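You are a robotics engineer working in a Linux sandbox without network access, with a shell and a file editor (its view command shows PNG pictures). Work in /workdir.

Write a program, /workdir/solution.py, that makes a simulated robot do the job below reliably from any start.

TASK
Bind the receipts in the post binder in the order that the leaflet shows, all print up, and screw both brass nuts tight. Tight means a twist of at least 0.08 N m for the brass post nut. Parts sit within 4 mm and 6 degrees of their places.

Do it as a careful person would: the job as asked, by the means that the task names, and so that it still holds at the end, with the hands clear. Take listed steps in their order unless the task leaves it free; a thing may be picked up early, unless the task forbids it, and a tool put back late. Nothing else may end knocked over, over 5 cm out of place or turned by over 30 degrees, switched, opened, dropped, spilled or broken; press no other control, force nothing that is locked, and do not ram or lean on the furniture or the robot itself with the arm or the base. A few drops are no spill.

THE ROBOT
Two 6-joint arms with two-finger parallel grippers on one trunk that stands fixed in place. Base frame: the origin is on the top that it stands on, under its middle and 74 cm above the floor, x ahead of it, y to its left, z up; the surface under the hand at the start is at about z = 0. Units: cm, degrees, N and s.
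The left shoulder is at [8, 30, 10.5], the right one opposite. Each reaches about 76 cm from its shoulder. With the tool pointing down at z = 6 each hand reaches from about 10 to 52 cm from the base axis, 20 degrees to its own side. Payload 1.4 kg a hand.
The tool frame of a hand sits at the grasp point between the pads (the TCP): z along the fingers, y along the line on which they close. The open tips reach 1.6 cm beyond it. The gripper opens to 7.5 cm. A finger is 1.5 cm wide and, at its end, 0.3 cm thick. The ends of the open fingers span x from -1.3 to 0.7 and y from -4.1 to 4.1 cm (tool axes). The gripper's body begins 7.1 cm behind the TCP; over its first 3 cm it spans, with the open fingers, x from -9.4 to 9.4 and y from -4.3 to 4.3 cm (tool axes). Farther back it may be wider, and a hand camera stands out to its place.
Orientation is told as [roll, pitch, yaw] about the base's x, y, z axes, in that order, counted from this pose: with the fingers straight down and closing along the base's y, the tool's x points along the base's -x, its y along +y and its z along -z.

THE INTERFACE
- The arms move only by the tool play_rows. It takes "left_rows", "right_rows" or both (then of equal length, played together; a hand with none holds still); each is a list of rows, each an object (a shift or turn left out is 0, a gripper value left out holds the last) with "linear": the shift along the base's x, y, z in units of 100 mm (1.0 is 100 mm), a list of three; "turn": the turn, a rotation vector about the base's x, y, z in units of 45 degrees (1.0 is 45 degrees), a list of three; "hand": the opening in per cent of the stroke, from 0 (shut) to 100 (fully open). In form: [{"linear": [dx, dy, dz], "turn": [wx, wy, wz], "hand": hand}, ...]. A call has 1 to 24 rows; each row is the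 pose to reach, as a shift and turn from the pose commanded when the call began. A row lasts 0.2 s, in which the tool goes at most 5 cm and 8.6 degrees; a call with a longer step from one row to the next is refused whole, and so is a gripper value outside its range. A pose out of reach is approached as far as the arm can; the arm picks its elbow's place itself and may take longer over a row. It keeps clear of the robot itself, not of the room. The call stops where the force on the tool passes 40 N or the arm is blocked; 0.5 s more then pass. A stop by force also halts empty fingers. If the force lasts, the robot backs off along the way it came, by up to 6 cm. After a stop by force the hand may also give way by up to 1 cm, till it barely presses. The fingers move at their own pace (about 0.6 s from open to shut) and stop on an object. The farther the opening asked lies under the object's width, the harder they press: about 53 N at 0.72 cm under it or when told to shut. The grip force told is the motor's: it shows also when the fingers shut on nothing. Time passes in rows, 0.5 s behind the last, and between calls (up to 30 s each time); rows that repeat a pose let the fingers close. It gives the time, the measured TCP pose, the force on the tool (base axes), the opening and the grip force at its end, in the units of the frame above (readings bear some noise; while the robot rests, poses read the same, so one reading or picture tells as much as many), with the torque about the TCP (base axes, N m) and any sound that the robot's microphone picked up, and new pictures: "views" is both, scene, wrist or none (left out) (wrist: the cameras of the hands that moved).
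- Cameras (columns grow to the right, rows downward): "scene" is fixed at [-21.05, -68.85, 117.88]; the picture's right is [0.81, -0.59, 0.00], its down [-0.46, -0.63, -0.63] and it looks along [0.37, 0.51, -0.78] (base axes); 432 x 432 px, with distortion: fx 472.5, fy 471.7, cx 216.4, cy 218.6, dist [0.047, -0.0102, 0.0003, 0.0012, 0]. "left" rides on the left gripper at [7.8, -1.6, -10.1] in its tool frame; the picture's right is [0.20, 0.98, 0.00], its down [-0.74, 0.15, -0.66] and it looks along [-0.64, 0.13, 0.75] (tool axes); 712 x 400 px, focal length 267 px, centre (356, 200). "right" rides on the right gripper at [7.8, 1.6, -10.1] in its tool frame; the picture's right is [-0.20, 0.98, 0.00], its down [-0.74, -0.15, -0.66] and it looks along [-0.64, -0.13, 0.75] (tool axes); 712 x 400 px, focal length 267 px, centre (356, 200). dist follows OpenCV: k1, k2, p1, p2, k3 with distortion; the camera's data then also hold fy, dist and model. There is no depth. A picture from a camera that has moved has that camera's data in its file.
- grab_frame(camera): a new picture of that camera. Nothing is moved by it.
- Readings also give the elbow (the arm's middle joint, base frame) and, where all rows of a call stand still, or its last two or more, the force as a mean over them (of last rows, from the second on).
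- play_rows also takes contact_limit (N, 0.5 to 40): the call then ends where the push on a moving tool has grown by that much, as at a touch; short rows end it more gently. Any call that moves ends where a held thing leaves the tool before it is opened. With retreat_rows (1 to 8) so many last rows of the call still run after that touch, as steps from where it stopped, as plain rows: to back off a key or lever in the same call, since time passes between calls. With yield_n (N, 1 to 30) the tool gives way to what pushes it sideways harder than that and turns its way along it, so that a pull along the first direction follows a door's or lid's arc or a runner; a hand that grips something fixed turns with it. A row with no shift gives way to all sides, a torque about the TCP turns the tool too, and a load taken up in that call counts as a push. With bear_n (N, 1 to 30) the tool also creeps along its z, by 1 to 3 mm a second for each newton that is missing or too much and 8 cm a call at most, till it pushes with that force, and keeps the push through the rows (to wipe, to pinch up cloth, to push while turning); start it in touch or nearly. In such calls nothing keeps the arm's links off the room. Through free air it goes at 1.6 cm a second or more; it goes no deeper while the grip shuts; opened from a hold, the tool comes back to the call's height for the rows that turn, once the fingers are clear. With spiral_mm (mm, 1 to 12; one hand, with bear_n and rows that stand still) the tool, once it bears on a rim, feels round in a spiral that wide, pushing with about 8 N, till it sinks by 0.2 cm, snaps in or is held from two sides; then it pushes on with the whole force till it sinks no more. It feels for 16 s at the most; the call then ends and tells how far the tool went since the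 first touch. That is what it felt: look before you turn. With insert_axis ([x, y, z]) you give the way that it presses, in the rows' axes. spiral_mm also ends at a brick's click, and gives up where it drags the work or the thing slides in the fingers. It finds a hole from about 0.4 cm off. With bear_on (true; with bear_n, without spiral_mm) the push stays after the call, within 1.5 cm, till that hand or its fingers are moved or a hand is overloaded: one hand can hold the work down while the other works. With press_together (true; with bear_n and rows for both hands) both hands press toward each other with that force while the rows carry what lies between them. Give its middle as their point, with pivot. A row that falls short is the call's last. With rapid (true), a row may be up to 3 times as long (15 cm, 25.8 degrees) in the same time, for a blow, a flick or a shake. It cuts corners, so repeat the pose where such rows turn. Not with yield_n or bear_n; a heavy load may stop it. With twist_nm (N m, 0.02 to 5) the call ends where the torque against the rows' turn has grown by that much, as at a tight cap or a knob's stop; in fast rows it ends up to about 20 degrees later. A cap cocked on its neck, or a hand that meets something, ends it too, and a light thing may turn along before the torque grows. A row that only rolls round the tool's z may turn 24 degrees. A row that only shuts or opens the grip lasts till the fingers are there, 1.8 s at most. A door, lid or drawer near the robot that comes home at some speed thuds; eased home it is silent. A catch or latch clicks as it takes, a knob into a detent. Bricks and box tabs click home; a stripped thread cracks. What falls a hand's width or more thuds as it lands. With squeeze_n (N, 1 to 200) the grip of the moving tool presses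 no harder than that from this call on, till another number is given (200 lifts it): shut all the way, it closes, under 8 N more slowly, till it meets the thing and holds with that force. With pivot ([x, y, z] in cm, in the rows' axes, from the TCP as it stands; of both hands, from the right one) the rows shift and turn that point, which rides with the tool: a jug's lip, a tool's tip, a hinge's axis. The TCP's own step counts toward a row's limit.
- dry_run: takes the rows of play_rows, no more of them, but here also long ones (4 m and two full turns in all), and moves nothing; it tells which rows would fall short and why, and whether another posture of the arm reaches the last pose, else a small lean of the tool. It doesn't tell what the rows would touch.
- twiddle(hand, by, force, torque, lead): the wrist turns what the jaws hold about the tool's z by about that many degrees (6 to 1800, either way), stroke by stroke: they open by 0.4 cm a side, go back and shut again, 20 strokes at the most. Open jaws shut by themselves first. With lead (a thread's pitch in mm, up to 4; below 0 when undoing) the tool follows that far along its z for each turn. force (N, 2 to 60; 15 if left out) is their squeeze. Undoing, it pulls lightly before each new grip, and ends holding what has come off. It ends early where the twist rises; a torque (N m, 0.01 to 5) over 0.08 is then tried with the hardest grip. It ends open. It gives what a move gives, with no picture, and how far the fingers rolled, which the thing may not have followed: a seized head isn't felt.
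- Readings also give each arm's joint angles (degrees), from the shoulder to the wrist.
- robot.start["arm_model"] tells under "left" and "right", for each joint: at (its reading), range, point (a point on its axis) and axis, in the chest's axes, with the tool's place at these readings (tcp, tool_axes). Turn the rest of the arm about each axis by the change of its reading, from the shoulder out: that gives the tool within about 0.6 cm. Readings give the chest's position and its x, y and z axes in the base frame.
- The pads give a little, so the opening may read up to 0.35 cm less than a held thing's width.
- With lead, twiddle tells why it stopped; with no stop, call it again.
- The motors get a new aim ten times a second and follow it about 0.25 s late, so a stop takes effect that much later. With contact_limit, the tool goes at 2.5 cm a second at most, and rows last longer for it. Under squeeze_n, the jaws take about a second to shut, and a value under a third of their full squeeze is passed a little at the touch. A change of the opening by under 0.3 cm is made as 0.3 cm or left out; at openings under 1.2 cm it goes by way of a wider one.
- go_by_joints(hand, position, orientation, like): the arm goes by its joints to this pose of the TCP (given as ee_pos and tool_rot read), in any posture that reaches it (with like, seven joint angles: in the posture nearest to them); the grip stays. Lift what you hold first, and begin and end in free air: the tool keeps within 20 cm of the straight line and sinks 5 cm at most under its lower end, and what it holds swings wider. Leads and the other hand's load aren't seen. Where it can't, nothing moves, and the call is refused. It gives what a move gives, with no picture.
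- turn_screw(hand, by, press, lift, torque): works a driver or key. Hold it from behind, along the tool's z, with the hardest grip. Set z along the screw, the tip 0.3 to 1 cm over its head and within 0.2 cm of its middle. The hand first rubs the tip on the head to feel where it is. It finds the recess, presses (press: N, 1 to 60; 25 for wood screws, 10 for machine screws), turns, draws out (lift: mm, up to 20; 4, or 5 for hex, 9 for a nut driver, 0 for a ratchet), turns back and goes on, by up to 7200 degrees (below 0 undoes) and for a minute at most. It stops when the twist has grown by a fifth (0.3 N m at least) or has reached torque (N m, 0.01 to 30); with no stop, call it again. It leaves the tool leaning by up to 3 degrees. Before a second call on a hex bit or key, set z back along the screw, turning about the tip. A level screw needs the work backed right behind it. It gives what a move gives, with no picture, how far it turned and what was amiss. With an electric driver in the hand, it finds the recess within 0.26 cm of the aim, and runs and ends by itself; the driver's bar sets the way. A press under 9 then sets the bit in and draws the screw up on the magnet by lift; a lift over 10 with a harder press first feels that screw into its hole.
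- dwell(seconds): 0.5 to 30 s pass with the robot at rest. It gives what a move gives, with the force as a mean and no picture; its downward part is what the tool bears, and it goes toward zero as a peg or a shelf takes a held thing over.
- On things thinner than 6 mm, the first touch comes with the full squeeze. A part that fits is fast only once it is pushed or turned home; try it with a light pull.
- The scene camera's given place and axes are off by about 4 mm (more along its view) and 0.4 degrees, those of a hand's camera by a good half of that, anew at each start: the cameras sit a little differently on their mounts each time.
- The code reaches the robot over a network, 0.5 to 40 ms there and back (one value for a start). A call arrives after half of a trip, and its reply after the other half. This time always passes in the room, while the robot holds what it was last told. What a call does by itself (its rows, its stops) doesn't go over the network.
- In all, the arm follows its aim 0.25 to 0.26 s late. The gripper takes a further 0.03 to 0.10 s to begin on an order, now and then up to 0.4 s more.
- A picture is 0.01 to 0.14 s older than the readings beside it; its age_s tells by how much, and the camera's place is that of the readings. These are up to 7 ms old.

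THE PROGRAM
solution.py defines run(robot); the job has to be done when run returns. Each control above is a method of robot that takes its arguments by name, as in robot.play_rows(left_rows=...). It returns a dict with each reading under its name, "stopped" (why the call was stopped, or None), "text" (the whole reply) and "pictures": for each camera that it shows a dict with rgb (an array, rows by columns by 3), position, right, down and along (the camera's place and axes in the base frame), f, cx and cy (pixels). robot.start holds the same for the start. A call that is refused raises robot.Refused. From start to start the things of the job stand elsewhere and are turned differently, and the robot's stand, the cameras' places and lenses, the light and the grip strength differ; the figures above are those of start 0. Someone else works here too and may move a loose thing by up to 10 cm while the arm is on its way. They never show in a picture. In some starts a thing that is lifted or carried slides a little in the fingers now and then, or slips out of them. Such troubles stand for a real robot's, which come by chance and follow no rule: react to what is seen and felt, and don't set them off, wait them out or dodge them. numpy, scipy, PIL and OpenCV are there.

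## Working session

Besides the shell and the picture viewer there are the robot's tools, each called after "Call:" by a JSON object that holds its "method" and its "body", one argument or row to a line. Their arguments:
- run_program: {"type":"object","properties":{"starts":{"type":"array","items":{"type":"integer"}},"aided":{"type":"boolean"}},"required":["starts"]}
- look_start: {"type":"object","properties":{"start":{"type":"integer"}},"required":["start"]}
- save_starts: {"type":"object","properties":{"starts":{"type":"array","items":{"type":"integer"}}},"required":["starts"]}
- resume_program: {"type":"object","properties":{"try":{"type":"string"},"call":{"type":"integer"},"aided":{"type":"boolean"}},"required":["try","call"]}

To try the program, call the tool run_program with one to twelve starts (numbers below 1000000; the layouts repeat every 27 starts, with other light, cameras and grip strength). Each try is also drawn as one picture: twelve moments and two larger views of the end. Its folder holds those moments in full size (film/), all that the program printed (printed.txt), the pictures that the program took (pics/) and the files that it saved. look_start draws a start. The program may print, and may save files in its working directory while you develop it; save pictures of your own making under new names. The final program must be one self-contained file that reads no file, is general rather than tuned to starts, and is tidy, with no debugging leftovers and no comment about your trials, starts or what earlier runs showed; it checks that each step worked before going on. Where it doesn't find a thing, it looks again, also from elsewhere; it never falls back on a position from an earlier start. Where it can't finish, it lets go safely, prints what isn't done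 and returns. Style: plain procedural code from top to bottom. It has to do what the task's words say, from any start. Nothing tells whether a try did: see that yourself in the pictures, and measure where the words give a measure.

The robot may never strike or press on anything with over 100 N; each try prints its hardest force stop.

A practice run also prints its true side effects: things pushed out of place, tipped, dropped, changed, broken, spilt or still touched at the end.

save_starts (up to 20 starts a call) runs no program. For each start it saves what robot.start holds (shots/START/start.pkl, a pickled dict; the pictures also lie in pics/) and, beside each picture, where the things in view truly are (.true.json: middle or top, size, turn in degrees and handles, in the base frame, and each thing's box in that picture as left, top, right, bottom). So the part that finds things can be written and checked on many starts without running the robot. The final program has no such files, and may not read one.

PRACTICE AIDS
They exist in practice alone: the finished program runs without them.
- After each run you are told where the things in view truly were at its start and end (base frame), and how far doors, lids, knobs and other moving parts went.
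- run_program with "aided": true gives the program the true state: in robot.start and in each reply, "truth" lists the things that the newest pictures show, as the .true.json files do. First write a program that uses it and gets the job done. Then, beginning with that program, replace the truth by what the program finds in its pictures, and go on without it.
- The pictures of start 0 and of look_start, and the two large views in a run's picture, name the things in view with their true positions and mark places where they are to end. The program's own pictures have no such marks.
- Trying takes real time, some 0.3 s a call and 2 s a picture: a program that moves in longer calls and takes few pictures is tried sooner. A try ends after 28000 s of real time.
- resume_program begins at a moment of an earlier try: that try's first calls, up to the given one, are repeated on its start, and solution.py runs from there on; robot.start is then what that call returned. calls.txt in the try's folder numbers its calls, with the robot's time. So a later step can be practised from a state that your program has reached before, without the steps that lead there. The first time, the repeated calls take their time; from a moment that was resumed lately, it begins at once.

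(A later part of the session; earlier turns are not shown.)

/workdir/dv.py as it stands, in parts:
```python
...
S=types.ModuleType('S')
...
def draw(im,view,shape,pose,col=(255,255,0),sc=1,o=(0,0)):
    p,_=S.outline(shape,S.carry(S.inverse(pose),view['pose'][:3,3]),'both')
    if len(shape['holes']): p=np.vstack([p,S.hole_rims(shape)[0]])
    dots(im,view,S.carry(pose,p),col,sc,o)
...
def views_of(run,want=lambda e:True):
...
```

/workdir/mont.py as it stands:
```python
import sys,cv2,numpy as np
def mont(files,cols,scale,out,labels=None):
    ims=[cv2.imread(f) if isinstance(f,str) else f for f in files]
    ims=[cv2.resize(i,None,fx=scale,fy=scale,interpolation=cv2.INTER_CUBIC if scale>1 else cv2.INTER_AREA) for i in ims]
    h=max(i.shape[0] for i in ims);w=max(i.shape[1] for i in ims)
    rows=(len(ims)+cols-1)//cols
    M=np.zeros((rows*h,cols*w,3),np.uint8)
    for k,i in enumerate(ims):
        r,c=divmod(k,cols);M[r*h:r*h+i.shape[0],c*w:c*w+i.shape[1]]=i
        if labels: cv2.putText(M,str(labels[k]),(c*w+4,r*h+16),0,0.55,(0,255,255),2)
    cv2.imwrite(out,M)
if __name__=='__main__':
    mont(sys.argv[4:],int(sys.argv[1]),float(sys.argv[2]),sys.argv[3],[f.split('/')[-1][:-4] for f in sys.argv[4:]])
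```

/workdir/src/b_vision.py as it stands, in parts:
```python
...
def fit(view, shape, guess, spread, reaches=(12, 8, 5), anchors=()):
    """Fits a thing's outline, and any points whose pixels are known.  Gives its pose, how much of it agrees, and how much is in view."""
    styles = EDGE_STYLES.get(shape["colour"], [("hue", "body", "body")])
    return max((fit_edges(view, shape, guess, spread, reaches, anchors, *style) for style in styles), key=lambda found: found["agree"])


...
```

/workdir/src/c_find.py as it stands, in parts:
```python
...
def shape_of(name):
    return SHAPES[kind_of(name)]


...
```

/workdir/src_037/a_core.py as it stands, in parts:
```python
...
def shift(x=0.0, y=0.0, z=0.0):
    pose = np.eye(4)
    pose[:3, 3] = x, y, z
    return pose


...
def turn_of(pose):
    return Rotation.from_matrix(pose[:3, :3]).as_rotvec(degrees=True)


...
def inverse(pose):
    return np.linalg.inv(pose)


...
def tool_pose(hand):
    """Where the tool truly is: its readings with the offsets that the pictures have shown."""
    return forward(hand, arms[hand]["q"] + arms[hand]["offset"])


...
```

```bash
cd /workdir && cat src/b_vision.py
```

```text
# ---------------------------------------------------------------- the things

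ORDER = ["green", "orange", "blue", "red", "yellow"]  # from the bottom up, each card under its bundle
REST_TOP = 1.3
POST_TOP = 8.3
LEAFLET_FOOT, LEAFLET_HALF = 54.0, 21.0  # the leaflet stands behind the binder and leans away from it
SILL = 67.5  # the wrist has to stay short of the window sill behind the leaflet
RIGHT_END, LEFT_END = -54.0, 50.0  # this job's part of the table, counted from the binder
POSTS = np.array([[-4.0, 1.7, 0.0], [4.0, 1.7, 0.0]])

# A thing's frame lies on its top face, midway between its holes, with x along it.
# Depth is how far the fingertips reach below that face; spins are the turns that leave the thing alike.
SHAPES = {
    "board": dict(size=(15.6, 6.8, 0.7), colour="maroon", holes=[], middle=0.7),
    "bundle": dict(size=(13.0, 5.6, 0.9), colour="paper", holes=POSTS, depth=0.7),
    "cover": dict(size=(13.6, 5.6, 0.5), colour="maroon", holes=POSTS, depth=0.55, label=(8.0, 2.2, -1.0)),
    "strip": dict(size=(11.0, 1.6, 0.5), colour="steel", holes=POSTS * [1, 0, 0], bore=0.28, depth=0.65, spins=(0, 180)),
    "nut": dict(size=(2.15, 2.15, 1.3), colour="brass", holes=[], depth=0.75, side=0.9, spins=range(0, 360, 20)),
}
for number, colour in enumerate(ORDER):
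    SHAPES[colour + " card"] = dict(size=(13.0, 5.6, 0.2), colour=colour, holes=POSTS, depth=0.55, tab=2.2 - 1.1 * number)
for shape in SHAPES.values():
    shape.setdefault("middle", 0.0)
    shape.setdefault("bore", 0.33)
    shape.setdefault("spins", (0,))

# Colours as log(red / green), log(blue / green): the full shade first, then those that it takes on in glare.
WOOD = np.array([0.23, -0.24])
HUES = dict(paper=[(0.02, -0.03)], red=[(0.92, -0.05), (0.7, -0.03)], orange=[(0.56, -0.66), (0.34, -0.48)],
            yellow=[(0.15, -0.92), (0.04, -0.52), (0.02, -0.3)], green=[(-0.6, -0.58)], blue=[(-0.3, 0.6), (-0.18, 0.38)],
            maroon=[(0.4, 0.04)])
BAND_HUES = dict(red=-3, orange=-44, yellow=-85, green=-136, blue=116)  # the bands' colours as angles in that plane
METALS = dict(steel=[(0.01, -0.02)], brass=[(0.25, -0.85)])
BLEACHING = ("orange", "yellow")  # in strong light these cards take on the table's hue, and show only by their glow
# Which cue and which edges to seek at first, and which edges at last: a thing's sides may or may not look like its face.
EDGE_STYLES = dict(maroon=[("hue", "body", "body"), ("hue", "face", "both")], paper=[("light", "face", "both"), ("light", "body", "both")],
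                   steel=[("hue", "body", "body"), ("hue", "face", "body"), ("hue", "face", "face"), ("glow", "face", "face")],
                   brass=[("hue", "face", "both"), ("hue", "body", "both"), ("glow", "face", "both")],
                   **dict.fromkeys(BLEACHING, [("hue", "body", "body"), ("glow", "body", "body")]))

# The outlines of the two fingers in the right hand's picture, shut and open.
FINGER_OUTLINES = np.array([
    [[(349, 163), (355, 180), (366, 317), (486, 313), (503, 350), (503, 400), (263, 400), (263, 354), (284, 283)],
     [(277, 175), (288, 193), (298, 327), (342, 327), (355, 360), (355, 400), (139, 400), (139, 364), (178, 293)]],
    [[(356, 163), (369, 200), (432, 282), (438, 312), (440, 366), (440, 400), (380, 400), (379, 340), (356, 175)],
     [(431, 148), (463, 182), (577, 265), (598, 293), (548, 366), (555, 400), (466, 400), (464, 340), (428, 160)]]])
# The ends of straight stretches of the open fingers' edges, in the frame of the right hand's camera.
FINGER_EDGES = np.array([
    [(-3.58, -0.63, 14.85), (-2.94, 4.45, 13.83)], [(-3.99, 0.45, 10.57), (-3.9, -1.12, 13.16)], [(-4.76, 2.33, 7.78), (-4.09, 0.67, 10.22)],
    [(4.28, 3.69, 11.65), (3.77, -1.9, 13.81)], [(3.67, -2.42, 12.32), (3.78, -0.82, 9.61)], [(3.9, -0.5, 8.98), (4.64, 1.01, 6.34)]])


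# ---------------------------------------------------------------- seeing

def clear_of_fingers(hand, width):
    covered = np.zeros((400, 712), np.uint8)
    for shut, wide in FINGER_OUTLINES:
        cv2.fillPoly(covered, [np.int32(shut + (wide - shut) * width / 7.5)], 1)
    cv2.fillPoly(covered, [np.int32([(195, 374), (500, 349), (520, 400), (195, 400)])], 1)
    covered = cv2.dilate(covered, cv2.getStructuringElement(cv2.MORPH_ELLIPSE, (15, 15)))
    covered[:3] = covered[-3:] = covered[:, :3] = covered[:, -3:] = 1
    return np.float32(1 - (covered if hand == "right" else covered[:, ::-1]))


def above_surroundings(image, weights, blur):
    """An image less its weighted local mean."""
    weights = np.float32(weights) + 1e-3
    mean = cv2.GaussianBlur(image[::8, ::8] * weights, (0, 0), blur) / cv2.GaussianBlur(weights, (0, 0), blur)
    return image - cv2.resize(mean, (712, 400))


def make_view(hand, picture):
    """A picture with its camera's pose, its colours freed of the cast that the table shows, and two measures of brightness.

    Its light is its blue set against the table's, its glow is its red and green set against all that is near."""
    arm = arms[hand]
    pose, centre = tool_pose(hand) @ arm["mount"], np.array([picture["cx"], picture["cy"]])
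    smooth = cv2.GaussianBlur(np.float32(picture["rgb"]), (0, 0), 0.6)
    logs = np.log(smooth + 10)
    hue = logs[..., [0, 2]] - logs[..., [1]]
    overexposed = np.clip((smooth[..., 0] - 243) / 8, 0, 1) * np.clip((0.8 - smooth[..., 2] / smooth[..., 0]) / 0.1, 0, 1)
    hue[..., 0] += overexposed * np.clip((245 - smooth[..., 1]) / 150, 0, 0.25)
    wooden = np.linalg.norm(hue - WOOD, axis=2)[::8, ::8] < 0.15
    rays = np.dstack([*np.meshgrid(np.arange(0, 712, 8) - centre[0], np.arange(0, 400, 8) - centre[1]), np.full(wooden.shape, picture["f"])])
    ahead, _, up = np.moveaxis(rays @ pose[:3, :3].T, -1, 0)
    table = wooden & (np.abs(pose[0, 3] - pose[2, 3] * ahead / np.minimum(up, -1) - LEAFLET_FOOT / 2) < LEAFLET_FOOT / 2)
    if table.mean() > 0.1:
        arm["cast"] = np.median(hue[::8, ::8][table], axis=0) - WOOD
    clear = clear_of_fingers(hand, arm["width"])
    return dict(hand=hand, q=arm["q"], pose=pose, focal=picture["f"], centre=centre, clear=clear, rgb=smooth,
                hue=hue - np.float32(arm["cast"]), light=above_surroundings(logs[..., 2], wooden, 7),
                glow=6 * above_surroundings(logs[..., 0] + logs[..., 1], clear[::8, ::8], 3.5))


def look(hand):
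    arm = arms[hand]
    travel = np.abs(arm["q"] - arm["seen_at"]).max()
    arm["doubt"] = arm["doubt"] + np.eye(6) * (0.007 * travel) ** 2
    arm["seen_at"] = arm["q"]
    return make_view(hand, room["robot"].grab_frame(camera=hand)["pictures"][hand])


def pixels(view, points):
    local = carry(inverse(view["pose"]), points)
    return local[..., :2] / np.maximum(local[..., 2:], 1e-3) * view["focal"] + view["centre"]


def sample(image, at):
    grid = np.float32(np.clip(at, -9, 999)).reshape(-1, at.shape[-2], 2)
    values = cv2.remap(image, grid, None, cv2.INTER_LINEAR)
    return values.reshape(at.shape[:-1] + image.shape[2:])


def likeness(view, colour):
    """For each pixel, from 0 to 1, how much more it looks like this colour than like the table."""
    if colour not in view:
        tint, likes = view["hue"] - WOOD, []
        for axis in {**HUES, **METALS}[colour] - WOOD:
            along, across = tint @ axis / (axis @ axis), np.abs(tint @ [axis[1], -axis[0]]) / (axis @ axis)
            likes.append(np.clip(1.3 * along, 0, 1) * np.clip(2 - 2.5 * across / np.maximum(along, 0.6), 0, 1))
        if colour == "paper":
            likes[0] *= np.clip(view["light"] / 0.4 + 0.2, 0, 1)
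        glare = np.clip((view["light"] + tint @ [1, -1]) / 0.2 - 0.5, 0, 1)
        view[colour] = np.float32(np.maximum(likes[0], glare * np.max(likes, axis=0)))
    return view[colour]


def cues_for(view, colour):
    """Images in which things of this colour stand out, from 0 to 1: by their hue, and by their brightness if that may hide the hue."""
    by_hue, shine = likeness(view, colour), np.clip(view["glow"] - 0.8, 0, 1)
    if colour in METALS:
        return [by_hue, np.maximum(by_hue, shine) if colour == "brass" else by_hue * shine]
    return [by_hue, np.clip(2 * view["glow"], 0, 1) * is_warm(view["hue"])] if colour in BLEACHING else [by_hue]


def is_warm(hue):
    return (hue[..., 1] < -0.12) & (np.abs(hue[..., 0] - 0.2) < 0.3)


def masks_of(shape, yaw, cell):
    """Templates of a thing's face and of the margin round it, seen from above.  They allow for its looking a tenth too large."""
    length, width, _ = shape["size"]
    count = int(np.hypot(1.1 * length + 2, 1.1 * width + 2) / 2 / cell)
    steps = np.arange(-count, count + 1) * cell
    x, y = carry(turn(z=-yaw), np.dstack([*np.meshgrid(steps, steps), np.zeros((len(steps),) * 2)])).T[:2]
    x, y = x.T, y.T
    outside, beyond = (np.hypot(x, y) - half * length if shape["colour"] == "brass" else
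                       np.maximum(np.abs(x) - half * length, np.abs(y) - half * width) for half in (0.5, 0.55))
    face, margin = outside < -0.1, (beyond > 0.2) & (beyond < 1.1)
    if shape["colour"] == "paper":
        face &= np.abs(x) > 1.8
    return np.float32(face / face.sum()), np.float32(margin / margin.sum())


def level_grid(view, top, middle, reach, cell):
    """Points on a level grid at this height, their pixels, and whether they are in view."""
    steps = np.arange(-reach, reach, cell)
    grid = np.dstack([*np.meshgrid(middle[0] + steps, middle[1] + steps), np.full((len(steps),) * 2, top)])
    at, rays = pixels(view, grid), grid - view["pose"][:3, 3]
    return grid, at, np.float32(sample(view["clear"], at) * (np.linalg.norm(rays[..., :2], axis=2) < -2.3 * rays[..., 2]))


def matches(view, shape, cue, top, middle, reach, most, cell=0.45):
    """The poses at which a shape with its top at this height best covers a bright part of the cue, the best first."""
    grid, at, seen = level_grid(view, top, middle, reach + 8, cell)
    like = sample(np.float32(cue), at) * seen
    best, best_yaw = np.zeros_like(like), np.zeros_like(like)
    for yaw in [0] if shape["colour"] == "brass" else range(0, 180, 10):
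        face, margin = masks_of(shape, yaw, cell)
        face_seen, margin_seen, on_face, on_margin = (cv2.filter2D(image, -1, mask, borderType=cv2.BORDER_CONSTANT)
                                                      for image in (seen, like) for mask in (face, margin))
        contrast = on_face / (face_seen + 0.01) - 1.3 * on_margin / (margin_seen + 0.01)
        score = contrast * np.clip(face_seen / 0.7, 0, 1)
        best_yaw[score > best] = yaw
        best = np.maximum(best, score)
    best[np.abs(grid[..., :2] - middle[:2]).max(axis=2) > reach] = 0
    found = []
    while len(found) < most and best.max() > 0.25:
        peak = np.unravel_index(best.argmax(), best.shape)
        found.append(lying(*grid[peak], best_yaw[peak]) @ shift(x=-shape["middle"]))
        best[np.linalg.norm(grid - grid[peak], axis=2) < shape["size"][1] * 0.9] = 0
    return found


def hole_pairs(view, shape, top, middle, reach):
    """The poses, at about this height, at which two dark dots are a sheet's holes and its outline shows round them."""
    grid, at, seen = level_grid(view, top, middle, reach + 4, 0.12)
    green = cv2.blur(np.log(sample(view["rgb"], at)[..., 1] + 10), (3, 3))
    darkness = (cv2.erode(green, cv2.circle(np.zeros((11, 11), np.uint8), (5, 5), 5, 1)) - green) * seen
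    peaks = (darkness == cv2.dilate(darkness, np.ones((9, 9)))) & (darkness > 0.2)
    eye, guesses = view["pose"][:3, 3], []
    for first, second in itertools.permutations(grid[peaks][np.argsort(-darkness[peaks])[:14]], 2):
        x, y, _ = second - first
        scale = 2 * POSTS[1, 0] / np.hypot(x, y)
        if abs(scale - 1) < 0.1:
            guesses.append(lying(*eye + scale * ((first + second) / 2 - eye), np.degrees(np.arctan2(y, x))) @ shift(y=-POSTS[1, 1]))
    fits = [fit(view, shape, guess, [1, 1, 1, 4, 4, 5], ()) for guess in guesses if may_show_colour(view, shape, guess)]
    return [levelled(found["pose"], found["pose"][2, 3]) for found in fits if found["agree"] > 0.8]


def candidates(view, shape, top, middle, reach, most=4):
    """Rough poses at which a thing of this shape may lie with its top at this height."""
    poses = [pose for cue in cues_for(view, shape["colour"]) for pose in matches(view, shape, cue, top, middle, reach, most)]
    return poses + hole_pairs(view, shape, top, middle, reach) if shape["colour"] in BLEACHING else poses


def circle(middle, radius, count):
    angles = np.linspace(0, 2 * np.pi, count, endpoint=False)
    outward = np.c_[np.cos(angles), np.sin(angles), np.zeros(count)]
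    return middle + radius * outward, outward


def rectangle(length, width):
    """Points along a rectangle's sides, with their outward directions."""
    xs, ys = np.arange(0.4 - length / 2, length / 2 - 0.3, 0.3), np.linspace(0.3 - width / 2, width / 2 - 0.3, int(width / 0.25))
    sides = [(x, sign * width / 2, 0, 0, sign, 0) for sign in (-1, 1) for x in xs]
    ends = [(sign * length / 2, y, 0, sign, 0, 0) for sign in (-1, 1) for y in ys]
    return np.hsplit(np.array(sides + ends), 2)


def outline(shape, eye, edges):
    """Points on a thing's edges, with their outward directions: of its "face", of its whole "body" as seen from eye, or "both"."""
    length, width, height = shape["size"]
    points, outward = circle(np.zeros(3), length / 2, 32) if shape["colour"] == "brass" else rectangle(length, width)
    under_band = (shape["colour"] == "paper") & (np.abs(points[:, 0]) < 1.9)
    at_tab = (outward[:, 0] > 0) & (np.abs(points[:, 1] - shape.get("tab", 99)) < 0.8)
    points, outward = points[~under_band & ~at_tab] + [shape["middle"], 0, 0], outward[~under_band & ~at_tab]
    faces_eye = ((eye - points) * outward).sum(axis=1) > 0
    lower = points - [0, 0, shape.get("side", height)] * faces_eye[:, None]
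    parts = [(lower if edges == "body" else points, outward)]
    if edges == "both":
        distinct = np.linalg.norm(np.cross(points - eye, lower - eye), axis=1) > 0.011 * ((points - eye) ** 2).sum(axis=1)
        parts.append((lower[distinct], outward[distinct]))
    if "label" in shape:
        border, inward = rectangle(*shape["label"][:2])
        parts.append((border + [0, shape["label"][2], 0], -inward))
    return [np.vstack(column) for column in zip(*parts)]


def hole_rims(shape):
    rims = [circle(hole, shape["bore"], 18) for hole in shape["holes"]]
    return np.vstack([rim[0] for rim in rims]), -np.vstack([rim[1] for rim in rims])


def find_edges(view, pose, points, outward, reach, image, signed):
    """Searches across each edge point for the step in the image: where it is, which way is across, and how strong."""
    at = pixels(view, carry(pose, points))
    sideways = np.cross(outward, np.where(np.abs(outward[:, 2:]) < 0.5, [0, 0, 1], [1, 0, 0]))
    tangent = pixels(view, carry(pose, points + 0.02 * sideways)) - at
    across = tangent[:, ::-1] * [1, -1] / (np.linalg.norm(tangent, axis=1, keepdims=True) + 1e-9)
    across *= np.sign(((pixels(view, carry(pose, points + 0.02 * outward)) - at) * across).sum(axis=1, keepdims=True))
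    window = 5 if signed else 3
    steps = np.arange(-2 * reach - window, 2 * reach + window + 1) / 2
    lines = at[:, None] + steps[None, :, None] * across[:, None]
    along = across[:, None, ::-1] * [1, -1]
    profile = np.atleast_3d(sum(sample(image, lines + k * along) for k in (-1, 0, 1)) / 3)
    sums = np.cumsum(np.pad(profile, ((0, 0), (1, 0), (0, 0))), axis=1)
    k = np.arange(window, len(steps) - window)
    fall = (sums[:, k] - sums[:, k - window] - sums[:, k + window + 1] + sums[:, k + 1]) / window
    response = fall[..., 0] if signed else np.linalg.norm(fall, axis=2)
    peak = (response * (1 - 0.4 * (steps[k] / reach) ** 2)).argmax(axis=1)
    rows, inner = np.arange(len(at)), np.clip(peak, 1, len(k) - 2)
    before, strength, after = response[rows, inner - 1], response[rows, inner], response[rows, inner + 1]
    offset = steps[k][inner] + 0.25 * np.clip((before - after) / np.minimum(before - 2 * strength + after, -1e-6), -2, 2)
    seen = sample(view["clear"], at[None])[0] > 0.99
    return at + offset[:, None] * across, across, strength * (peak == inner) * seen, seen


def solve(residuals, step, spread, rounds=3, scale=0.5):
    """Robust least squares in pixels, with a prior of this spread on the unknowns.  Gives them and their covariance."""
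    prior = np.diag(1 / np.square(spread))
    for _ in range(rounds):
        value, jacobian = slopes(residuals, step)
        weighted = jacobian.T / (1 + (value / scale) ** 2)
        covariance = np.linalg.inv(weighted @ jacobian + prior)
        step = step - covariance @ (weighted @ value + prior @ step)
    return step, covariance


def fit_edges(view, shape, guess, spread, reaches, anchors, cue, rough_edges, fine_edges):
    def misses(trial):
        return np.ravel([pixels(view, carry(guess @ nudge(trial), point)) - at for point, at in anchors])

    step = solve(misses, np.zeros(6), spread, scale=20)[0]
    for number, reach in enumerate([*reaches, 3, 2, 2]):
        rough = number < len(reaches)
        pose = guess @ nudge(step)
        points, outward = outline(shape, carry(inverse(pose), view["pose"][:3, 3]), rough_edges if rough else fine_edges)
        if rough:
            image, least = likeness(view, shape["colour"]) if cue == "hue" else view[cue], 0.25
        else:
            image, least = view["rgb"], 7
            if len(shape["holes"]):
                points, outward = (np.vstack(pair) for pair in zip((points, outward), hole_rims(shape)))
        edges, across, strength, seen = find_edges(view, pose, points, outward, reach, image, rough)
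        good = strength > least

        def residuals(trial):
            gaps = ((pixels(view, carry(guess @ nudge(trial), points[good])) - edges[good]) * across[good]).sum(axis=1)
            return np.r_[gaps, np.tile(misses(trial), 6)]

        step, covariance = solve(residuals, step, spread, scale=reach / 4)
    agreeing = (np.abs(residuals(step)[:good.sum()]) < 0.9).sum()
    return dict(pose=guess @ nudge(step), covariance=covariance, agree=agreeing / max(seen.sum(), 1), seen=seen.mean())


def fit(view, shape, guess, spread, reaches=(12, 8, 5), anchors=()):
    """Fits a thing's outline, and any points whose pixels are known.  Gives its pose, how much of it agrees, and how much is in view."""
    styles = EDGE_STYLES.get(shape["colour"], [("hue", "body", "body")])
    return max((fit_edges(view, shape, guess, spread, reaches, anchors, *style) for style in styles), key=lambda found: found["agree"])


def fit_closely(view, shape, guess, spread, slides):
    """A fit that is begun anew at several places along the thing's length, since other edges may lie close to its ends."""
    first = fit(view, shape, guess, spread)
    middle = guess @ levelled(inverse(guess) @ first["pose"], 0)
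    fits = [fit(view, shape, start, spread, (4,)) for start in [guess] + [middle @ shift(x=slid) for slid in slides]]
    return max(fits + [first], key=lambda found: found["agree"])


def find_rounds(view, pose, middles, rings, slack, least=0.3):
    """Seeks a round feature, made of rings at given heights, near each of these points.  Gives those found with their pixels."""
    steps = np.arange(-12, 12.1, 0.25)
    shifts, anchors, scores = np.array([(u, v) for u in steps for v in steps]), [], []
    for middle in middles:
        at = pixels(view, carry(pose, np.vstack([circle(middle + [0, 0, z], radius, 48)[0] for z, radius in rings])))
        across = circle(np.zeros(3), 1, 360)[1][:, :2]
        border = at[(across @ at.T).argmax(axis=1)]
        lengths = np.cumsum(np.linalg.norm(border - np.roll(border, 1, axis=0), axis=1))
        even = np.linspace(lengths[0], lengths[-1], 36, endpoint=False)
        border, across = (np.stack([np.interp(even, lengths, column) for column in values.T], axis=1) for values in (border, across))
        inside, outside, beyond = (sample(view["rgb"], shifts[:, None] + border + k * across) for k in (-1.0, 1.0, 2.4))
        contrast = np.tanh(np.linalg.norm(inside - outside, axis=2) / 70) - 0.6 * np.tanh(np.linalg.norm(outside - beyond, axis=2) / 70)
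        seen = sample(view["clear"], shifts[:, None] + border)
        score = (contrast * seen).mean(axis=1) / np.maximum(seen.mean(axis=1), 0.6)
        score -= (np.linalg.norm(shifts, axis=1) * np.linalg.norm(carry(pose, middle) - view["pose"][:3, 3]) / view["focal"] / slack) ** 2
        note("stud", "", shifts[score.argmax()], score.max())
        if seen[score.argmax()].mean() > 0.6:
            scores.append(score.max())
        if score.max() > 0.28:
            anchors.append((middle, pixels(view, carry(pose, middle)) + shifts[score.argmax()]))
    return anchors if scores and np.mean(scores) > least else []


def spot(view, image, pose, middle, radius):
    """The mean of an image over a disc on a thing's face, or None if that is hidden."""
    points = np.vstack([circle(np.array(middle), radius * part, 8)[0] for part in (0.5, 1)])
    at = pixels(view, carry(pose, points))[None]
    return sample(image, at)[0].mean(axis=0) if sample(view["clear"], at).min() > 0.99 else None


def hole_contrast(view, pose, holes):
    """How plainly holes show at those of these places that are in view."""
    contrasts = []
    for hole in holes:
        inside = spot(view, view["rgb"], pose, hole, 0.16)
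        rim = sample(view["rgb"], pixels(view, carry(pose, circle(hole, 0.62, 12)[0]))[None])[0]
        if inside is not None:
            contrasts.append(np.percentile(np.linalg.norm(np.log((rim + 10) / (inside + 10)), axis=1), 25))
    return np.mean(contrasts) if contrasts else 0.0


def post_contrast(view, binder):
    """How plainly thin lines show where the posts of a board at this pose would be."""
    if "lines" not in view:
        green = np.log(view["rgb"][..., 1] + 10)
        lines = np.maximum(*(cv2.morphologyEx(green, kind, np.ones((19, 19))) for kind in (cv2.MORPH_TOPHAT, cv2.MORPH_BLACKHAT)))
        view["lines"] = cv2.dilate(lines, np.ones((11, 11)))
    at = pixels(view, carry(binder, [post + [0, 0, z] for post in POSTS for z in (4, 5, 6, 7)]))[None]
    contrasts = sample(view["lines"], at)[sample(view["clear"], at) > 0.99]
    return np.percentile(contrasts, 30) if len(contrasts) > 3 else 0.0


def face_hues(view, shape, pose):
    """The hues of those halves of a thing's face that are in view."""
    length, width, _ = shape["size"]
    halves = []
    for sign in (-1, 1):
        points = [[sign * x * length + shape["middle"], y * width, 0] for x in (0.2, 0.33, 0.39, 0.45) for y in (-0.4, -0.15, 0.1, 0.4)]
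        at = pixels(view, carry(pose, points))[None]
        halves.append(sample(view["hue"], at)[0][sample(view["clear"], at)[0] > 0.99])
    return [np.median(hues, axis=0) for hues in halves if len(hues) >= 3]


def shows_colour(view, shape, pose):
    """Whether a half of a thing's face is in view, and neither half has a wrong colour."""
    choices = {**HUES, None: [WOOD, 0.65 * WOOD]}
    colours = {min(choices, key=lambda name: np.linalg.norm(hue - choices[name], axis=1).min()) for hue in face_hues(view, shape, pose)}
    return colours == {shape["colour"]}


def may_show_colour(view, shape, pose):
    """Whether a thing's face shows its colour, or what strong light may leave of it."""
    hues = face_hues(view, shape, pose)
    return shape["colour"] in BLEACHING and len(hues) > 0 and is_warm(np.mean(hues, axis=0)) or shows_colour(view, shape, pose)


def tab_colour(view, pose):
    """The colour of the card that has its tab where a card at this pose shows one, or None."""
    differences = {}
    for colour in ORDER:
        face, tab = (spot(view, view["rgb"], pose, (x, SHAPES[colour + " card"]["tab"], 0), 0.25) for x in (5.9, 7.1))
        if face is not None and tab is not None:
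            differences[colour] = np.linalg.norm(face - tab)
    ranked = sorted(differences, key=differences.get)
    return ranked[0] if len(ranked) > 2 and 2.5 * differences[ranked[0]] + 5 < differences[ranked[1]] else None


def bears_label(view, pose):
    """Whether a maroon face has a pale field on either side of its middle line, as the cover has and the board has not."""
    rows = [[spot(view, likeness(view, "maroon"), pose, (x, y, 0), 0.4) for x in (-2, -0.7, 0.7, 2)] for y in (-1.1, 1.1)]
    return any(sum(share is not None and share < 0.3 for share in row) >= 2 for row in rows)


def band_colour(view, pose):
    """The colour of a bundle's band, or None if it is hidden.

    Strong light bleaches the tops of the orange and the yellow band alike.  Then the side tells, and without it the band is "pale"."""
    hues = [spot(view, view["hue"], pose, (0, y, 0), 0.6) for y in (-2, -1, 0, 1, 2)]
    hues = [hue for hue in hues if hue is not None]
    if not hues:
        return None
    hue = np.median(hues, axis=0) - HUES["paper"][0]
    colour = min(ORDER, key=lambda colour: abs(wrap(np.degrees(np.arctan2(hue[1], hue[0])) - BAND_HUES[colour])))
    if np.linalg.norm(hue) > (0.45 if colour == "yellow" else 0.15):
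        return colour
    _, width, height = SHAPES["bundle"]["size"]
    eye = carry(inverse(pose), view["pose"][:3, 3])
    at = pixels(view, carry(pose, [(x, np.sign(eye[1]) * width / 2, -height / 2) for x in np.linspace(-1, 1, 5)]))[None]
    red, blue = np.median(sample(view["hue"], at)[0], axis=0)
    rows = view["focal"] * height * (abs(eye[1]) - width / 2) / (eye @ eye)
    if rows < 1.8 or sample(view["clear"], at).min() < 0.99 or blue > -0.45:
        return "pale"
    return "orange" if red > 0.36 else "yellow"


def fit_fingers(view, step):
    """How many points of the open fingers' edges agree, and the fingers' displacement before the camera, fitted from this guess."""
    darkness, mirror = -np.log(view["rgb"].max(axis=2) + 10), [-SIDE[view["hand"]], 1, 1]
    points = np.vstack([np.linspace(first, last, 12) for first, last in FINGER_EDGES]) * mirror
    outward = np.repeat([np.cross(last / last[2] - first / first[2], [0, 0, 1]) for first, last in FINGER_EDGES], 12, axis=0) * mirror
    for reach in (10, 6, 3, 2):
        edges, across, strength, _ = find_edges(view, nudge(step), points, outward, reach, darkness, True)

        def residuals(trial):
            return ((pixels(view, carry(nudge(trial), points)) - edges) * across).sum(axis=1)[strength > 0.15]

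        step = solve(residuals, step, [0.15, 0.15, 0.3, 0.2, 0.2, 0.2], scale=reach / 4)[0]
    return (np.abs(residuals(step)) < 0.9).sum(), step


def learn_mount(hand, picture):
    """Corrects the camera's place on the hand by where the open fingers show in its picture."""
    view = dict(make_view(hand, picture), pose=np.eye(4), clear=np.ones((400, 712), np.float32))
    guesses = [np.array([x, 0, z, 0, 0, 0]) for x in (0, -0.3, 0.3) for z in (0, -0.7, 0.7)]
    agreeing, step = max((fit_fingers(view, guess) for guess in guesses), key=lambda found: found[0])
    note("mount", hand, step, agreeing)
    arms[hand]["mount"] = arms[hand]["mount"] @ inverse(nudge(step))


def learn_offsets(view, found, top):
    """Corrects the arm's joint offsets by a thing that is known to lie level with its top at this height."""
    hand = view["hand"]
    arm = arms[hand]
    in_camera = inverse(view["pose"]) @ found["pose"]

    def unevenness(change):
        pose = forward(hand, view["q"] + change[:6]) @ arm["mount"] @ in_camera @ nudge(change[6:])
        return np.array([pose[2, 3] - top, np.degrees(pose[2, 0]), np.degrees(pose[2, 1])])

    error, jacobian = slopes(unevenness, np.r_[arm["offset"], np.zeros(6)])
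    by_joint, by_fit = jacobian[:, :6], jacobian[:, 6:]
    noise = by_fit @ found["covariance"] @ by_fit.T + by_joint * SLACK ** 2 @ by_joint.T + np.diag([0.1, 0.3, 0.3]) ** 2
    weight = np.linalg.inv(by_joint @ arm["doubt"] @ by_joint.T + noise)
    if error @ weight @ error > 20:
        return False
    gain = arm["doubt"] @ by_joint.T @ weight
    arm["offset"] = arm["offset"] - gain @ error
    arm["doubt"] = arm["doubt"] - gain @ by_joint @ arm["doubt"]
    view["pose"] = forward(hand, view["q"] + arm["offset"]) @ arm["mount"]
    found["pose"] = view["pose"] @ in_camera
    return True
```

```bash
cd /workdir && cat nt dv.py dev.py r1.py | head -150 && ls runs | tail -15
```

```text
#!/bin/bash
# nt RUN lo hi [maxlines]: notes between calls
grep -v "None \['stops so far" /workdir/runs/$1*/notes.txt | awk -v lo=$2 -v hi=$3 '{n=substr($1,2)+0; if(n>=lo&&n<=hi) print}' | sed 's/ [0-9]*s\]/]/; s/  */ /g' | cut -c1-${5:-170} | head -${4:-40}
import importlib.util,pickle,sys,glob,json,numpy as np,cv2,types,time,os
np.set_printoptions(precision=2,suppress=True,linewidth=200)
S=types.ModuleType('S')
exec(compile(''.join(open(f).read() for f in sorted(glob.glob('/workdir/src/[a-y]_*.py'))),'sol','exec'),S.__dict__)
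S.note=lambda *a:None
from mont import mont
def dots(im,view,P,col=(255,255,0),sc=1,o=(0,0)):
    for u in S.pixels(view,P):
        if abs(u).max()<2000: cv2.circle(im,tuple(np.int32(((u-o+.5)*sc-.5)*8)),5,col,-1,cv2.LINE_AA,3)
def draw(im,view,shape,pose,col=(255,255,0),sc=1,o=(0,0)):
    p,_=S.outline(shape,S.carry(S.inverse(pose),view['pose'][:3,3]),'both')
    if len(shape['holes']): p=np.vstack([p,S.hole_rims(shape)[0]])
    dots(im,view,S.carry(pose,p),col,sc,o)
def bgr(view): return np.uint8(np.clip(view['rgb'][...,::-1],0,255)).copy()
def crop(v,x0,y0,x1,y1,sc): return cv2.resize(v['raw'][y0:y1,x0:x1,::-1],None,fx=sc,fy=sc,interpolation=cv2.INTER_CUBIC)
def views_of(run,want=lambda e:True):
    d=glob.glob(f'/workdir/runs/{run}*')[0]
    L=pickle.load(open(d+'/log.pkl','rb'))
    fs=sorted((f for f in glob.glob(d+'/pics/*.png') if not os.path.basename(f).startswith('000')),key=lambda f:int(os.path.basename(f).split('_')[0]))
    S.start_arms(types.SimpleNamespace(start=pickle.load(open('/workdir/shots/0/start.pkl','rb'))))
    for e,f in zip(L,fs[len(fs)-len(L):] if len(fs)>=len(L) and len(L)%10 else fs):
        if not want(e): continue
        a=S.arms[e['hand']];a.update({k:e[k] for k in('q','offset','doubt','width','holds','grasped')})
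        a['mount']=e.get('mount',a['mount']);S.things.clear();S.things.update(e['things']);S.bound[:]=e['bound']
        pic=json.load(open(f[:-4]+'.json'));pic['rgb']=cv2.imread(f)[...,::-1]
        v=S.make_view(e['hand'],pic);v['log']=e;v['raw']=pic['rgb'];v['file']=f
        yield v


# ---- DEV
import pickle, time, traceback, json
FIRST = {}
np.set_printoptions(precision=2, suppress=True, linewidth=200)
TRUTH = {}
LOG = []
T0 = time.time()
LIMIT = 5400
class Enough(Exception): pass
class Spy:
    def __init__(s, r):
        s.r = r; s.Refused = r.Refused; s.start = r.start; s.n = 0; s.note(r.start); s.last = r.start
    def note(s, reply):
        for t in reply.get('truth') or []:
            if 'nut' not in t['name']: TRUTH[t['name']] = t
        for t in reply.get('truth') or []:
            key = (t['name'], len([k for k in FIRST if k[0] == t['name'] and np.linalg.norm(np.subtract(FIRST[k]['centre'], t['centre'])) > 1]) if 'nut' in t['name'] else 0)
            if key not in FIRST and not room.get('moved'): FIRST[key] = t; json.dump(list(FIRST.values()), open('layout.json', 'w'))
        if reply.get('truth'):
            TRUTH['nuts'] = [t for t in reply['truth'] if 'nut' in t['name']]
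    def __getattr__(s, name):
        def call(**k):
            if time.time() - T0 > LIMIT: raise Enough()
            reply = getattr(s.r, name)(**k); s.n += 1; s.note(reply)
            if name not in ('grab_frame', 'dry_run'): s.last = reply
            extra = [l for l in reply['text'].split('\n') if not l.startswith(('left_', 'right_', 'chest', 'time_s', 'stops so far')) and 'joints allow' not in l]
            if name not in ('grab_frame', 'dry_run') and (extra or reply['stopped']) and 'torque grew' not in reply['text']: say('   !!', name, reply['stopped'], extra)
            return reply
        return call
OUT = open('notes.txt', 'w')
def say(*a):
    R = room.get('robot'); print('[%d %.0fs]' % (R.n, R.last['time_s']) if R else '', *a, file=OUT, flush=True)
_look = look
def look(hand):
    import sys
    v = _look(hand); a = arms[hand]
    LOG.append(dict(n=room['robot'].n, hand=hand, q=v['q'], offset=a['offset'].copy(), doubt=a['doubt'].copy(), width=a['width'], tag=sys._getframe(1).f_code.co_name, truth=dict(TRUTH),
                    things=dict(things), bound=list(bound), holds=a['holds'], grasped=a.get('grasped'), binder=a.get('binder'), mount=a['mount']))
    if len(LOG) % 10 == 0: pickle.dump(LOG, open('log.pkl', 'wb'))
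    return v
def tname(name):
    return {'board': 'binder back board', 'cover': 'binder front cover', 'strip': 'steel clamp strip'}.get(name, name.replace(' card', ' tab card').replace(' bundle', ' banded receipt bundle'))
def show(name):
    if 'nut' in name: return ' '.join(f"N{t['centre']} y{t['yaw']} t{t['tilt']} z{t['foot_top_z']}" for t in TRUTH.get('nuts', []))
    t = TRUTH.get(tname(name)); return f"T{t['centre'][:2]} y{t['yaw']} t{t['tilt']} z{t['foot_top_z']}" if t else ''
def pp(p): return f"{p[:3,3]} {turn_of(p @ DOWN if p[2,2] < 0 else p)}"
def force(hand):
    r = room['robot'].last; return f"F {r[hand+'_ft_force']} T {r[hand+'_torque']} w {r[hand+'_gripper_width']} g {r[hand+'_grasp_force']}"
def note(tag, name, *a):
    if tag in ('top', 'held'):
        e = inverse(a[1]) @ a[0]['pose']; say(tag, name, 'ag %.2f seen %.2f' % (a[0]['agree'], a[0]['seen']), 'd', pp(e), show(name), show('board') if tag == 'top' and name != 'board' else '')
    elif tag in ('plan', 'relay'):
        g = a[1]; say('==', tag, name, a[0], 'flip' if g[0, 0] > 0 else 'straight', 'lean %.0f' % np.degrees(np.arcsin(g[0, 2] * -np.sign(g[0, 0]))), 'along %.0f' % g[0, 3], pp(a[2]), 'from', pp(things[name]), *a[3:])
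    elif tag == 'dip':
        say(tag, a[0], 'exp', a[1], 'gap %.2f sunk %.2f' % a[2:4], force(a[4]) if name in NUTS + ['strip'] else '')
    elif tag == 'checkpoint': checkpoint()
    elif tag == 'stroke':
        h = a[0]; q = arms[h]['q']; say(tag, a[1], 'turns %.2f' % room['turns'][name], 'z %.2f' % a[2][2], 'at', np.abs(np.array(a[3]) - q).sum(axis=1).argmin() + 1, 'of', len(a[3]), force(h), show('board'))
    elif tag == 'close':
        say(tag, name, None if a[0] is None else pp(inverse(a[1]) @ a[0]), show(name))
    elif tag == 'gripped':
        say(tag, (tool_pose(a[1]) - a[0])[:3, 3], force(a[1]))
    elif tag == 'pressed down': say(tag, (tool_pose(a[0]) - a[1])[:3, 3], force(a[0]))
    elif tag == 'lowered':
        h = [h for h in arms if arms[h]['holds']][0]; say(tag, (tool_pose(h) - a[0])[:3, 3], force(h))
    else: say(tag, name, *[pp(x) if getattr(x, 'shape', 0) == (4, 4) else np.round(x, 2) if not isinstance(x, str) else x for x in a])
def checkpoint():
    pickle.dump((arms, things, bound, tight, {k: v for k, v in room.items() if k != 'robot'}), open('state_%d.pkl' % room['robot'].n, 'wb'))
def restore(robot, run, n):
    start_arms(Spy(robot)); room['robot'].n = n
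    a, t, b, ti, r = pickle.load(open(f'/workdir/runs/{run}/state_{n}.pkl', 'rb')); arms.update(a); things.update(t); bound[:] = b; tight[:] = ti; room.update({'vain searches': [], 'turns': dict.fromkeys(NUTS, 0.0)}); room.update(r)
_run = run
def run(robot):
    t0 = time.time()
    try: _run(Spy(robot))
    except Exception: say(traceback.format_exc()); raise
    finally:
        pickle.dump(LOG, open('log.pkl', 'wb')); say('end %.0f s' % (time.time() - t0), 'cpu %.0f' % time.process_time(), len(bound), len(tight))
036_start314
036_start320
036_start322
037_start307
037_start325
037_start326
037_start327
037_start329
037_start331
037_start332
037_start333
037_start338
037_start339
037_start342
037_start344
```

```bash
cd /workdir && cat t102.py && cat why.py | head -50 && cat t69.py t74.py | head -60
```

```text
# evaluate recognition of the orange / yellow cards in look_at and close_in pictures
import sys,glob
from dv import *
import types
if sys.argv[1]!='src':
    exec(compile(''.join(open(f).read() for f in sorted(glob.glob('/workdir/%s/[a-y]_*.py'%sys.argv[1]))),'sol','exec'),S.__dict__)
from t69 import true_pose
tot=[0,0,0,0,0];t0=time.time()
for run in sys.argv[2:]:
    r=[0,0,0,0,0];bad=[];miss=[]
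    for v in views_of(run,lambda e:e['tag'] in('look_at','close_in') and len(e['bound'])<9 and not e['holds']):
        e=v['log'];mid=v['pose'][:3,3]+22*v['pose'][:3,2]
        for kind in('orange card','yellow card'):
            if kind in e['bound']: continue
            t=e['truth'].get(kind.replace(' card',' tab card'))
            if t is None: continue
            P=true_pose(t,kind);c=S.carry(P,[(x,y,0) for x in(-6,0,6) for y in(-2.5,2.5)])
            vis=S.sample(v['clear'],S.pixels(v,c)[None]).mean()>0.8 and np.linalg.norm(v['pose'][:3,3]-P[:3,3])<28 and P[2,3]<2
            hit=False
            for g in S.candidates(v,S.SHAPES[kind],1.5,mid,26,2):
                f=S.recognise(v,kind,g)
                if f is None: continue
                if S.apart(f['pose'],P)<5 and abs(S.wrap(S.yaw_of(f['pose'])-S.yaw_of(P)))<15: hit=True
                elif f['pose'][0,3]<54: bad.append((e['n'],kind[0],f['pose'][:3,3].round(0),P[:3,3].round(0)))
            r[0]+=vis;r[1]+=vis and hit
            if vis and not hit: miss.append('%d%s'%(e['n'],kind[0]))
            if vis:
                S.things[kind]=S.shift(1,-1)@P;S.room.setdefault('moved',set());r[2]+=S.find_again(v,kind,8) is not None
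    print(run,'visible %d found %d again %d'%tuple(r[:3]),'miss',*miss[:8],'BAD',*bad[:3],flush=True);tot=np.add(tot,r)
print(tot,time.time()-t0)
from dv import *
from lay import nm
# why.py RUN kind n n n : candidates and fit quality
run,kind=sys.argv[1:3];ns=[int(x) for x in sys.argv[3:]];ims=[]
for v in views_of(run,lambda e:e['n'] in ns):
    sh=S.SHAPES[kind];mid=v['pose'][:3,3]+22*v['pose'][:3,2];im=v['raw'][...,::-1].copy()
    for g in S.candidates(v,sh,S.lying_heights(kind)[0],mid,26,5):
        g=g[0] if isinstance(g,tuple) else g
        f=S.fit(v,sh,g,{"nut": [1, 1, 0.2, 1, 1, 0.1], "strip": [1, 1, 0.7, 1, 3, 5]}.get(kind,[1,1,1,4,4,5]));o=S.turned_round(sh,f['pose'])
        col=(S.shows_colour(v,sh,g),S.shows_colour(v,sh,f['pose'])) if sh['colour'] in S.HUES else ''
        print(v['log']['n'],g[:3,3],round(S.yaw_of(g)),'->',f['pose'][:3,3],S.turn_of(f['pose']),'ag %.2f seen %.2f marks %.2f %.2f'%(f['agree'],f['seen'],S.marks(v,kind,f['pose']),S.marks(v,kind,o)),col,S.spot(v,v['hue'],f['pose'],(0,-2,0),.3))
        draw(im,v,sh,f['pose'])
    ims.append(im)
mont(ims,2,1,'v/a.png')
from dv import *
# crops around the true place of a thing: name run:n,n ...
name=(sys.argv+[""])[1];tn={'board':'binder back board','cover':'binder front cover','strip':'steel clamp strip'}.get(name,name.replace(' card',' tab card').replace(' bundle',' banded receipt bundle'))
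def true_pose(t,kind):
    p=S.lying(*t['centre'][:2],t['foot_top_z'][1],t['yaw'])
    return p@S.shift(x=-0.7) if 'card' in kind else p
if __name__=='__main__':
  ims=[]
  for arg in sys.argv[2:]:
    run,ns=arg.split(':');ns=[int(x) for x in ns.split(',')]
    for v in views_of(run if '_' in run else '033_start'+run,lambda e:e['n'] in ns):
        t=v['log']['truth'][tn];u=S.pixels(v,np.array(t['centre'],float));x0=int(np.clip(u[0]-130,0,452));y0=int(np.clip(u[1]-100,0,200))
        im=crop(v,x0,y0,x0+260,y0+200,1.3);cv2.putText(im,'%s %d %s'%(run[-3:],v['log']['n'],v['log']['tag']),(2,12),0,.5,(255,0,0));ims.append(im)
  mont(ims,4,1,'v/a.png')
from dv import *
ims=[]
for arg in sys.argv[1:]:
    run,ns=arg.split(':');ns=[int(x) for x in ns.split(',')]
    for v in views_of(run if '_' in run else '033_start'+run,lambda e:e['n'] in ns):
        im=cv2.resize(v['raw'][...,::-1],None,fx=.66,fy=.66,interpolation=cv2.INTER_AREA);cv2.putText(im,'%s %d %s'%(run[-3:],v['log']['n'],v['log']['tag']),(2,12),0,.5,(255,0,0));ims.append(im)
mont(ims,3,1,'v/a.png')
```

```bash
cd /workdir && grep -n "TROUBLE" runs/037_start303/notes.txt runs/036_start303/notes.txt runs/037_start329/notes.txt runs/037_start332/notes.txt runs/037_start325/notes.txt 2>/dev/null | cut -c1-170 | head -40; (timeout 500 python3 t102.py src 037_start333 037_start338 037_start344 2>&1 | cut -c1-400 | tail -8)
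```

```text
runs/036_start303/notes.txt:170:[274 570s] TROUBLE red bundle it is not to be seen in the fingers
runs/036_start303/notes.txt:218:[342 705s] TROUBLE yellow bundle it is not to be seen in the fingers
runs/037_start329/notes.txt:131:[193 366s] TROUBLE blue bundle a move was stopped
runs/037_start329/notes.txt:315:[443 814s] TROUBLE first nut it is not over the stud
runs/037_start329/notes.txt:326:[461 849s] TROUBLE first nut a move was stopped
runs/037_start329/notes.txt:405:[656 1358s] TROUBLE second nut it is not where it was
runs/037_start329/notes.txt:412:[702 1440s] TROUBLE second nut it is not where it was
runs/037_start329/notes.txt:419:[730 1493s] TROUBLE second nut it is not where it was
runs/037_start329/notes.txt:426:[758 1547s] TROUBLE second nut it is not where it was
runs/037_start329/notes.txt:432:[781 1589s] TROUBLE second nut another grip is needed
runs/037_start329/notes.txt:439:[792 1610s] TROUBLE second nut it is not where it was
runs/037_start332/notes.txt:24:[37 86s] TROUBLE green card another grip is needed
runs/037_start332/notes.txt:35:[47 103s] TROUBLE green card another grip is needed
runs/037_start332/notes.txt:46:[57 119s] TROUBLE green card another grip is needed
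runs/037_start325/notes.txt:48:[90 191s] TROUBLE green bundle a move was stopped
runs/037_start325/notes.txt:153:[282 556s] TROUBLE blue card the holes do not find the studs
runs/037_start325/notes.txt:323:[537 1033s] TROUBLE strip a move was stopped
runs/037_start325/notes.txt:412:[727 1511s] TROUBLE second nut it is not where it was
037_start333 visible 5 found 5 again 5 miss BAD
037_start338 visible 46 found 41 again 17 miss 108o 110o 124o 126o 212y BAD
037_start344 visible 3 found 3 again 3 miss BAD
[54 49 25  0  0] 161.59839844703674
```

```bash
cd /workdir && ./nt 036_start303 268 276; ./nt 036_start303 336 344; cat > t104.py <<'E'
from dv import *
# held fits: run n...
run=sys.argv[1];ns=[int(x) for x in sys.argv[2:]];ims=[]
for v in views_of(run,lambda e:e['n'] in ns):
    e=v['log'];name=e['holds'];sh=S.shape_of(name);exp=S.tool_pose(e['hand'])@e['grasped'];sp=[1,0.3,0.35,2,4,3]
    im=v['raw'][...,::-1].copy()
    for reaches,col in(((12,8,5),(255,255,0)),((4,),(0,255,0)),((),(0,0,255))):
        f=S.fit(v,sh,exp,sp,reaches);d=S.inverse(exp)@f['pose'];print(e['n'],name,reaches,'ag %.2f'%f['agree'],d[:3,3],S.turn_of(d))
        draw(im,v,sh,f['pose'],col)
    ims.append(im)
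mont(ims,2,1,'v/a.png')
E
python3 t104.py 036_start303 273 274 341 342
```

```text
[269] gripped [ 0.02 -0.05 -0.05] F [2.8, 0.1, 4.3] T [-0.08, 0.23, -0.02] w 5.49 g 57.7
[271] held red bundle ag 1.00 seen 0.90 d [ 0. 0.01 -0.03] [0.25 0.15 0.1 ] T[14.1, 4.6] y113.0 t0 z[4.4, 5.4] 
[274] held red bundle ag 0.47 seen 0.61 d [ 2.65 -0.04 -0.05] [ 1.45 -1.25 0.56] T[32.4, 17.7] y-91.0 t1 z[10.5, 11.6] 
[274] TROUBLE red bundle it is not to be seen in the fingers
[336] close yellow bundle [ 0.04 -0.17 -0. ] [0. 0. 0.09] T[44.7, 3.6] y-176.0 t0 z[0.0, 0.9]
[338] gripped [-0.14 -0. -0.15] F [0.5, 0.0, 3.6] T [-0.14, 0.07, -0.01] w 5.49 g 57.6
[340] held yellow bundle ag 0.98 seen 0.90 d [0. 0.01 0.01] [-0.09 0.14 0.06] T[45.0, 3.5] y-176.0 t0 z[5.0, 6.0] 
[342] held yellow bundle ag 0.50 seen 0.90 d [ 0.23 -0.13 0.5 ] [-0.5 -3.24 0.22] T[32.1, 17.6] y-91.0 t0 z[10.5, 11.5] 
[342] TROUBLE yellow bundle it is not to be seen in the fingers
274 red bundle (12, 8, 5) ag 0.47 [ 0.06 -0.14  0.17] [-3.77  1.45  2.2 ]
274 red bundle (4,) ag 0.99 [-0.    0.01 -0.01] [0.26 0.13 0.  ]
274 red bundle () ag 0.99 [-0.    0.01 -0.01] [0.26 0.13 0.  ]
342 yellow bundle (12, 8, 5) ag 0.50 [ 0.23 -0.13  0.5 ] [-0.5  -3.24  0.22]
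342 yellow bundle (4,) ag 1.00 [-0.02  0.01 -0.04] [ 0.29  0.25 -0.05]
342 yellow bundle () ag 1.00 [-0.02  0.01 -0.04] [ 0.29  0.25 -0.05]
```

```bash
cd /workdir && cat > t105.py <<'E'
from dv import *
for run in sys.argv[1:]:
    n=0;out=[]
    for v in views_of(run,lambda e:e['holds'] and 'nut' not in e['holds'] and e['tag'] in('thread_sheet','pick','shows_studs')):
        e=v['log'];name=e['holds'];sh=S.shape_of(name);exp=S.tool_pose(e['hand'])@e['grasped'];sp=[1,0.3,0.35,2,4,3]
        fits=[]
        for slid in (0,-.9,.9,-1.8,1.8):
            fits.append(S.fit(v,sh,exp@S.shift(x=slid),sp))
            if fits[-1]['agree']>.9: break
        old=max(fits,key=lambda f:f['agree']);new=S.fit(v,sh,exp,sp,());n+=1
        d=S.inverse(old['pose'])@new['pose']
        if new['agree']>old['agree'] and np.linalg.norm(d[:3,3])>0.06: out.append('%d %s %s %.2f>%.2f %s exp %s'%(e['n'],name,e['tag'][:4],old['agree'],new['agree'],d[:3,3],(S.inverse(exp)@new['pose'])[:3,3]))
    print(run,n,*out[:6],sep='\n  ',flush=True)
E
(python3 t105.py 036_start303 036_start307 036_start310 036_start314 037_start325 037_start326 > o1.txt 2>&1 &) ; python3 t105.py 037_start327 037_start329 037_start331 037_start332 037_start339 037_start342 > o2.txt 2>&1; sleep 20; cat o1.txt o2.txt | cut -c1-130 | head -70
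```

```text
036_start303
  43
  234 blue bundle show 0.76>0.95 [ 0.12  0.02 -0.04] exp [-0. -0. -0.]
  274 red bundle thre 0.47>0.99 [-2.65  0.07  0.1 ] exp [-0.    0.01 -0.01]
  342 yellow bundle thre 0.50>1.00 [-0.27  0.15 -0.53] exp [-0.02  0.01 -0.04]
036_start307
  40
036_start310
  41
  222 blue bundle show 0.86>0.95 [ 0.16  0.02 -0.07] exp [ 0.  0. -0.]
036_start314
  46
  333 yellow bundle show 0.73>0.84 [-0.09 -0.01 -0.04] exp [ 0.01 -0.    0.01]
037_start325
  60
  556 strip thre 0.75>0.76 [ 0.07 -0.01 -0.03] exp [-0.01  0.02  0.02]
037_start326
  48
  292 blue bundle show 0.77>0.96 [-0.12  0.01 -0.05] exp [ 0.   -0.01  0.01]
  390 yellow bundle pick 0.60>0.85 [ 0.05  0.06 -0.48] exp [ 0.   -0.03 -0.01]
037_start327
  47
037_start329
  45
037_start331
  40
  110 orange bundle pick 0.60>0.99 [ 0.06 -0.09 -0.23] exp [ 0.05  0.15 -0.01]
  192 blue bundle show 0.82>0.95 [ 0.08  0.01 -0.03] exp [-0.  0. -0.]
037_start332
  41
  196 blue card thre 0.78>0.88 [ 0.06 -0.01 -0.05] exp [-0.    0.02  0.02]
  228 blue bundle show 0.83>0.93 [-0.13  0.02 -0.06] exp [-0.   -0.01  0.02]
037_start339
  47
  259 blue bundle show 0.77>0.77 [-0.08  0.01 -0.04] exp [-0.   -0.01 -0.  ]
  454 strip show 0.78>0.81 [ 0.16 -0.05 -0.19] exp [ 0.21 -0.06 -0.26]
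037_start342
  42
```

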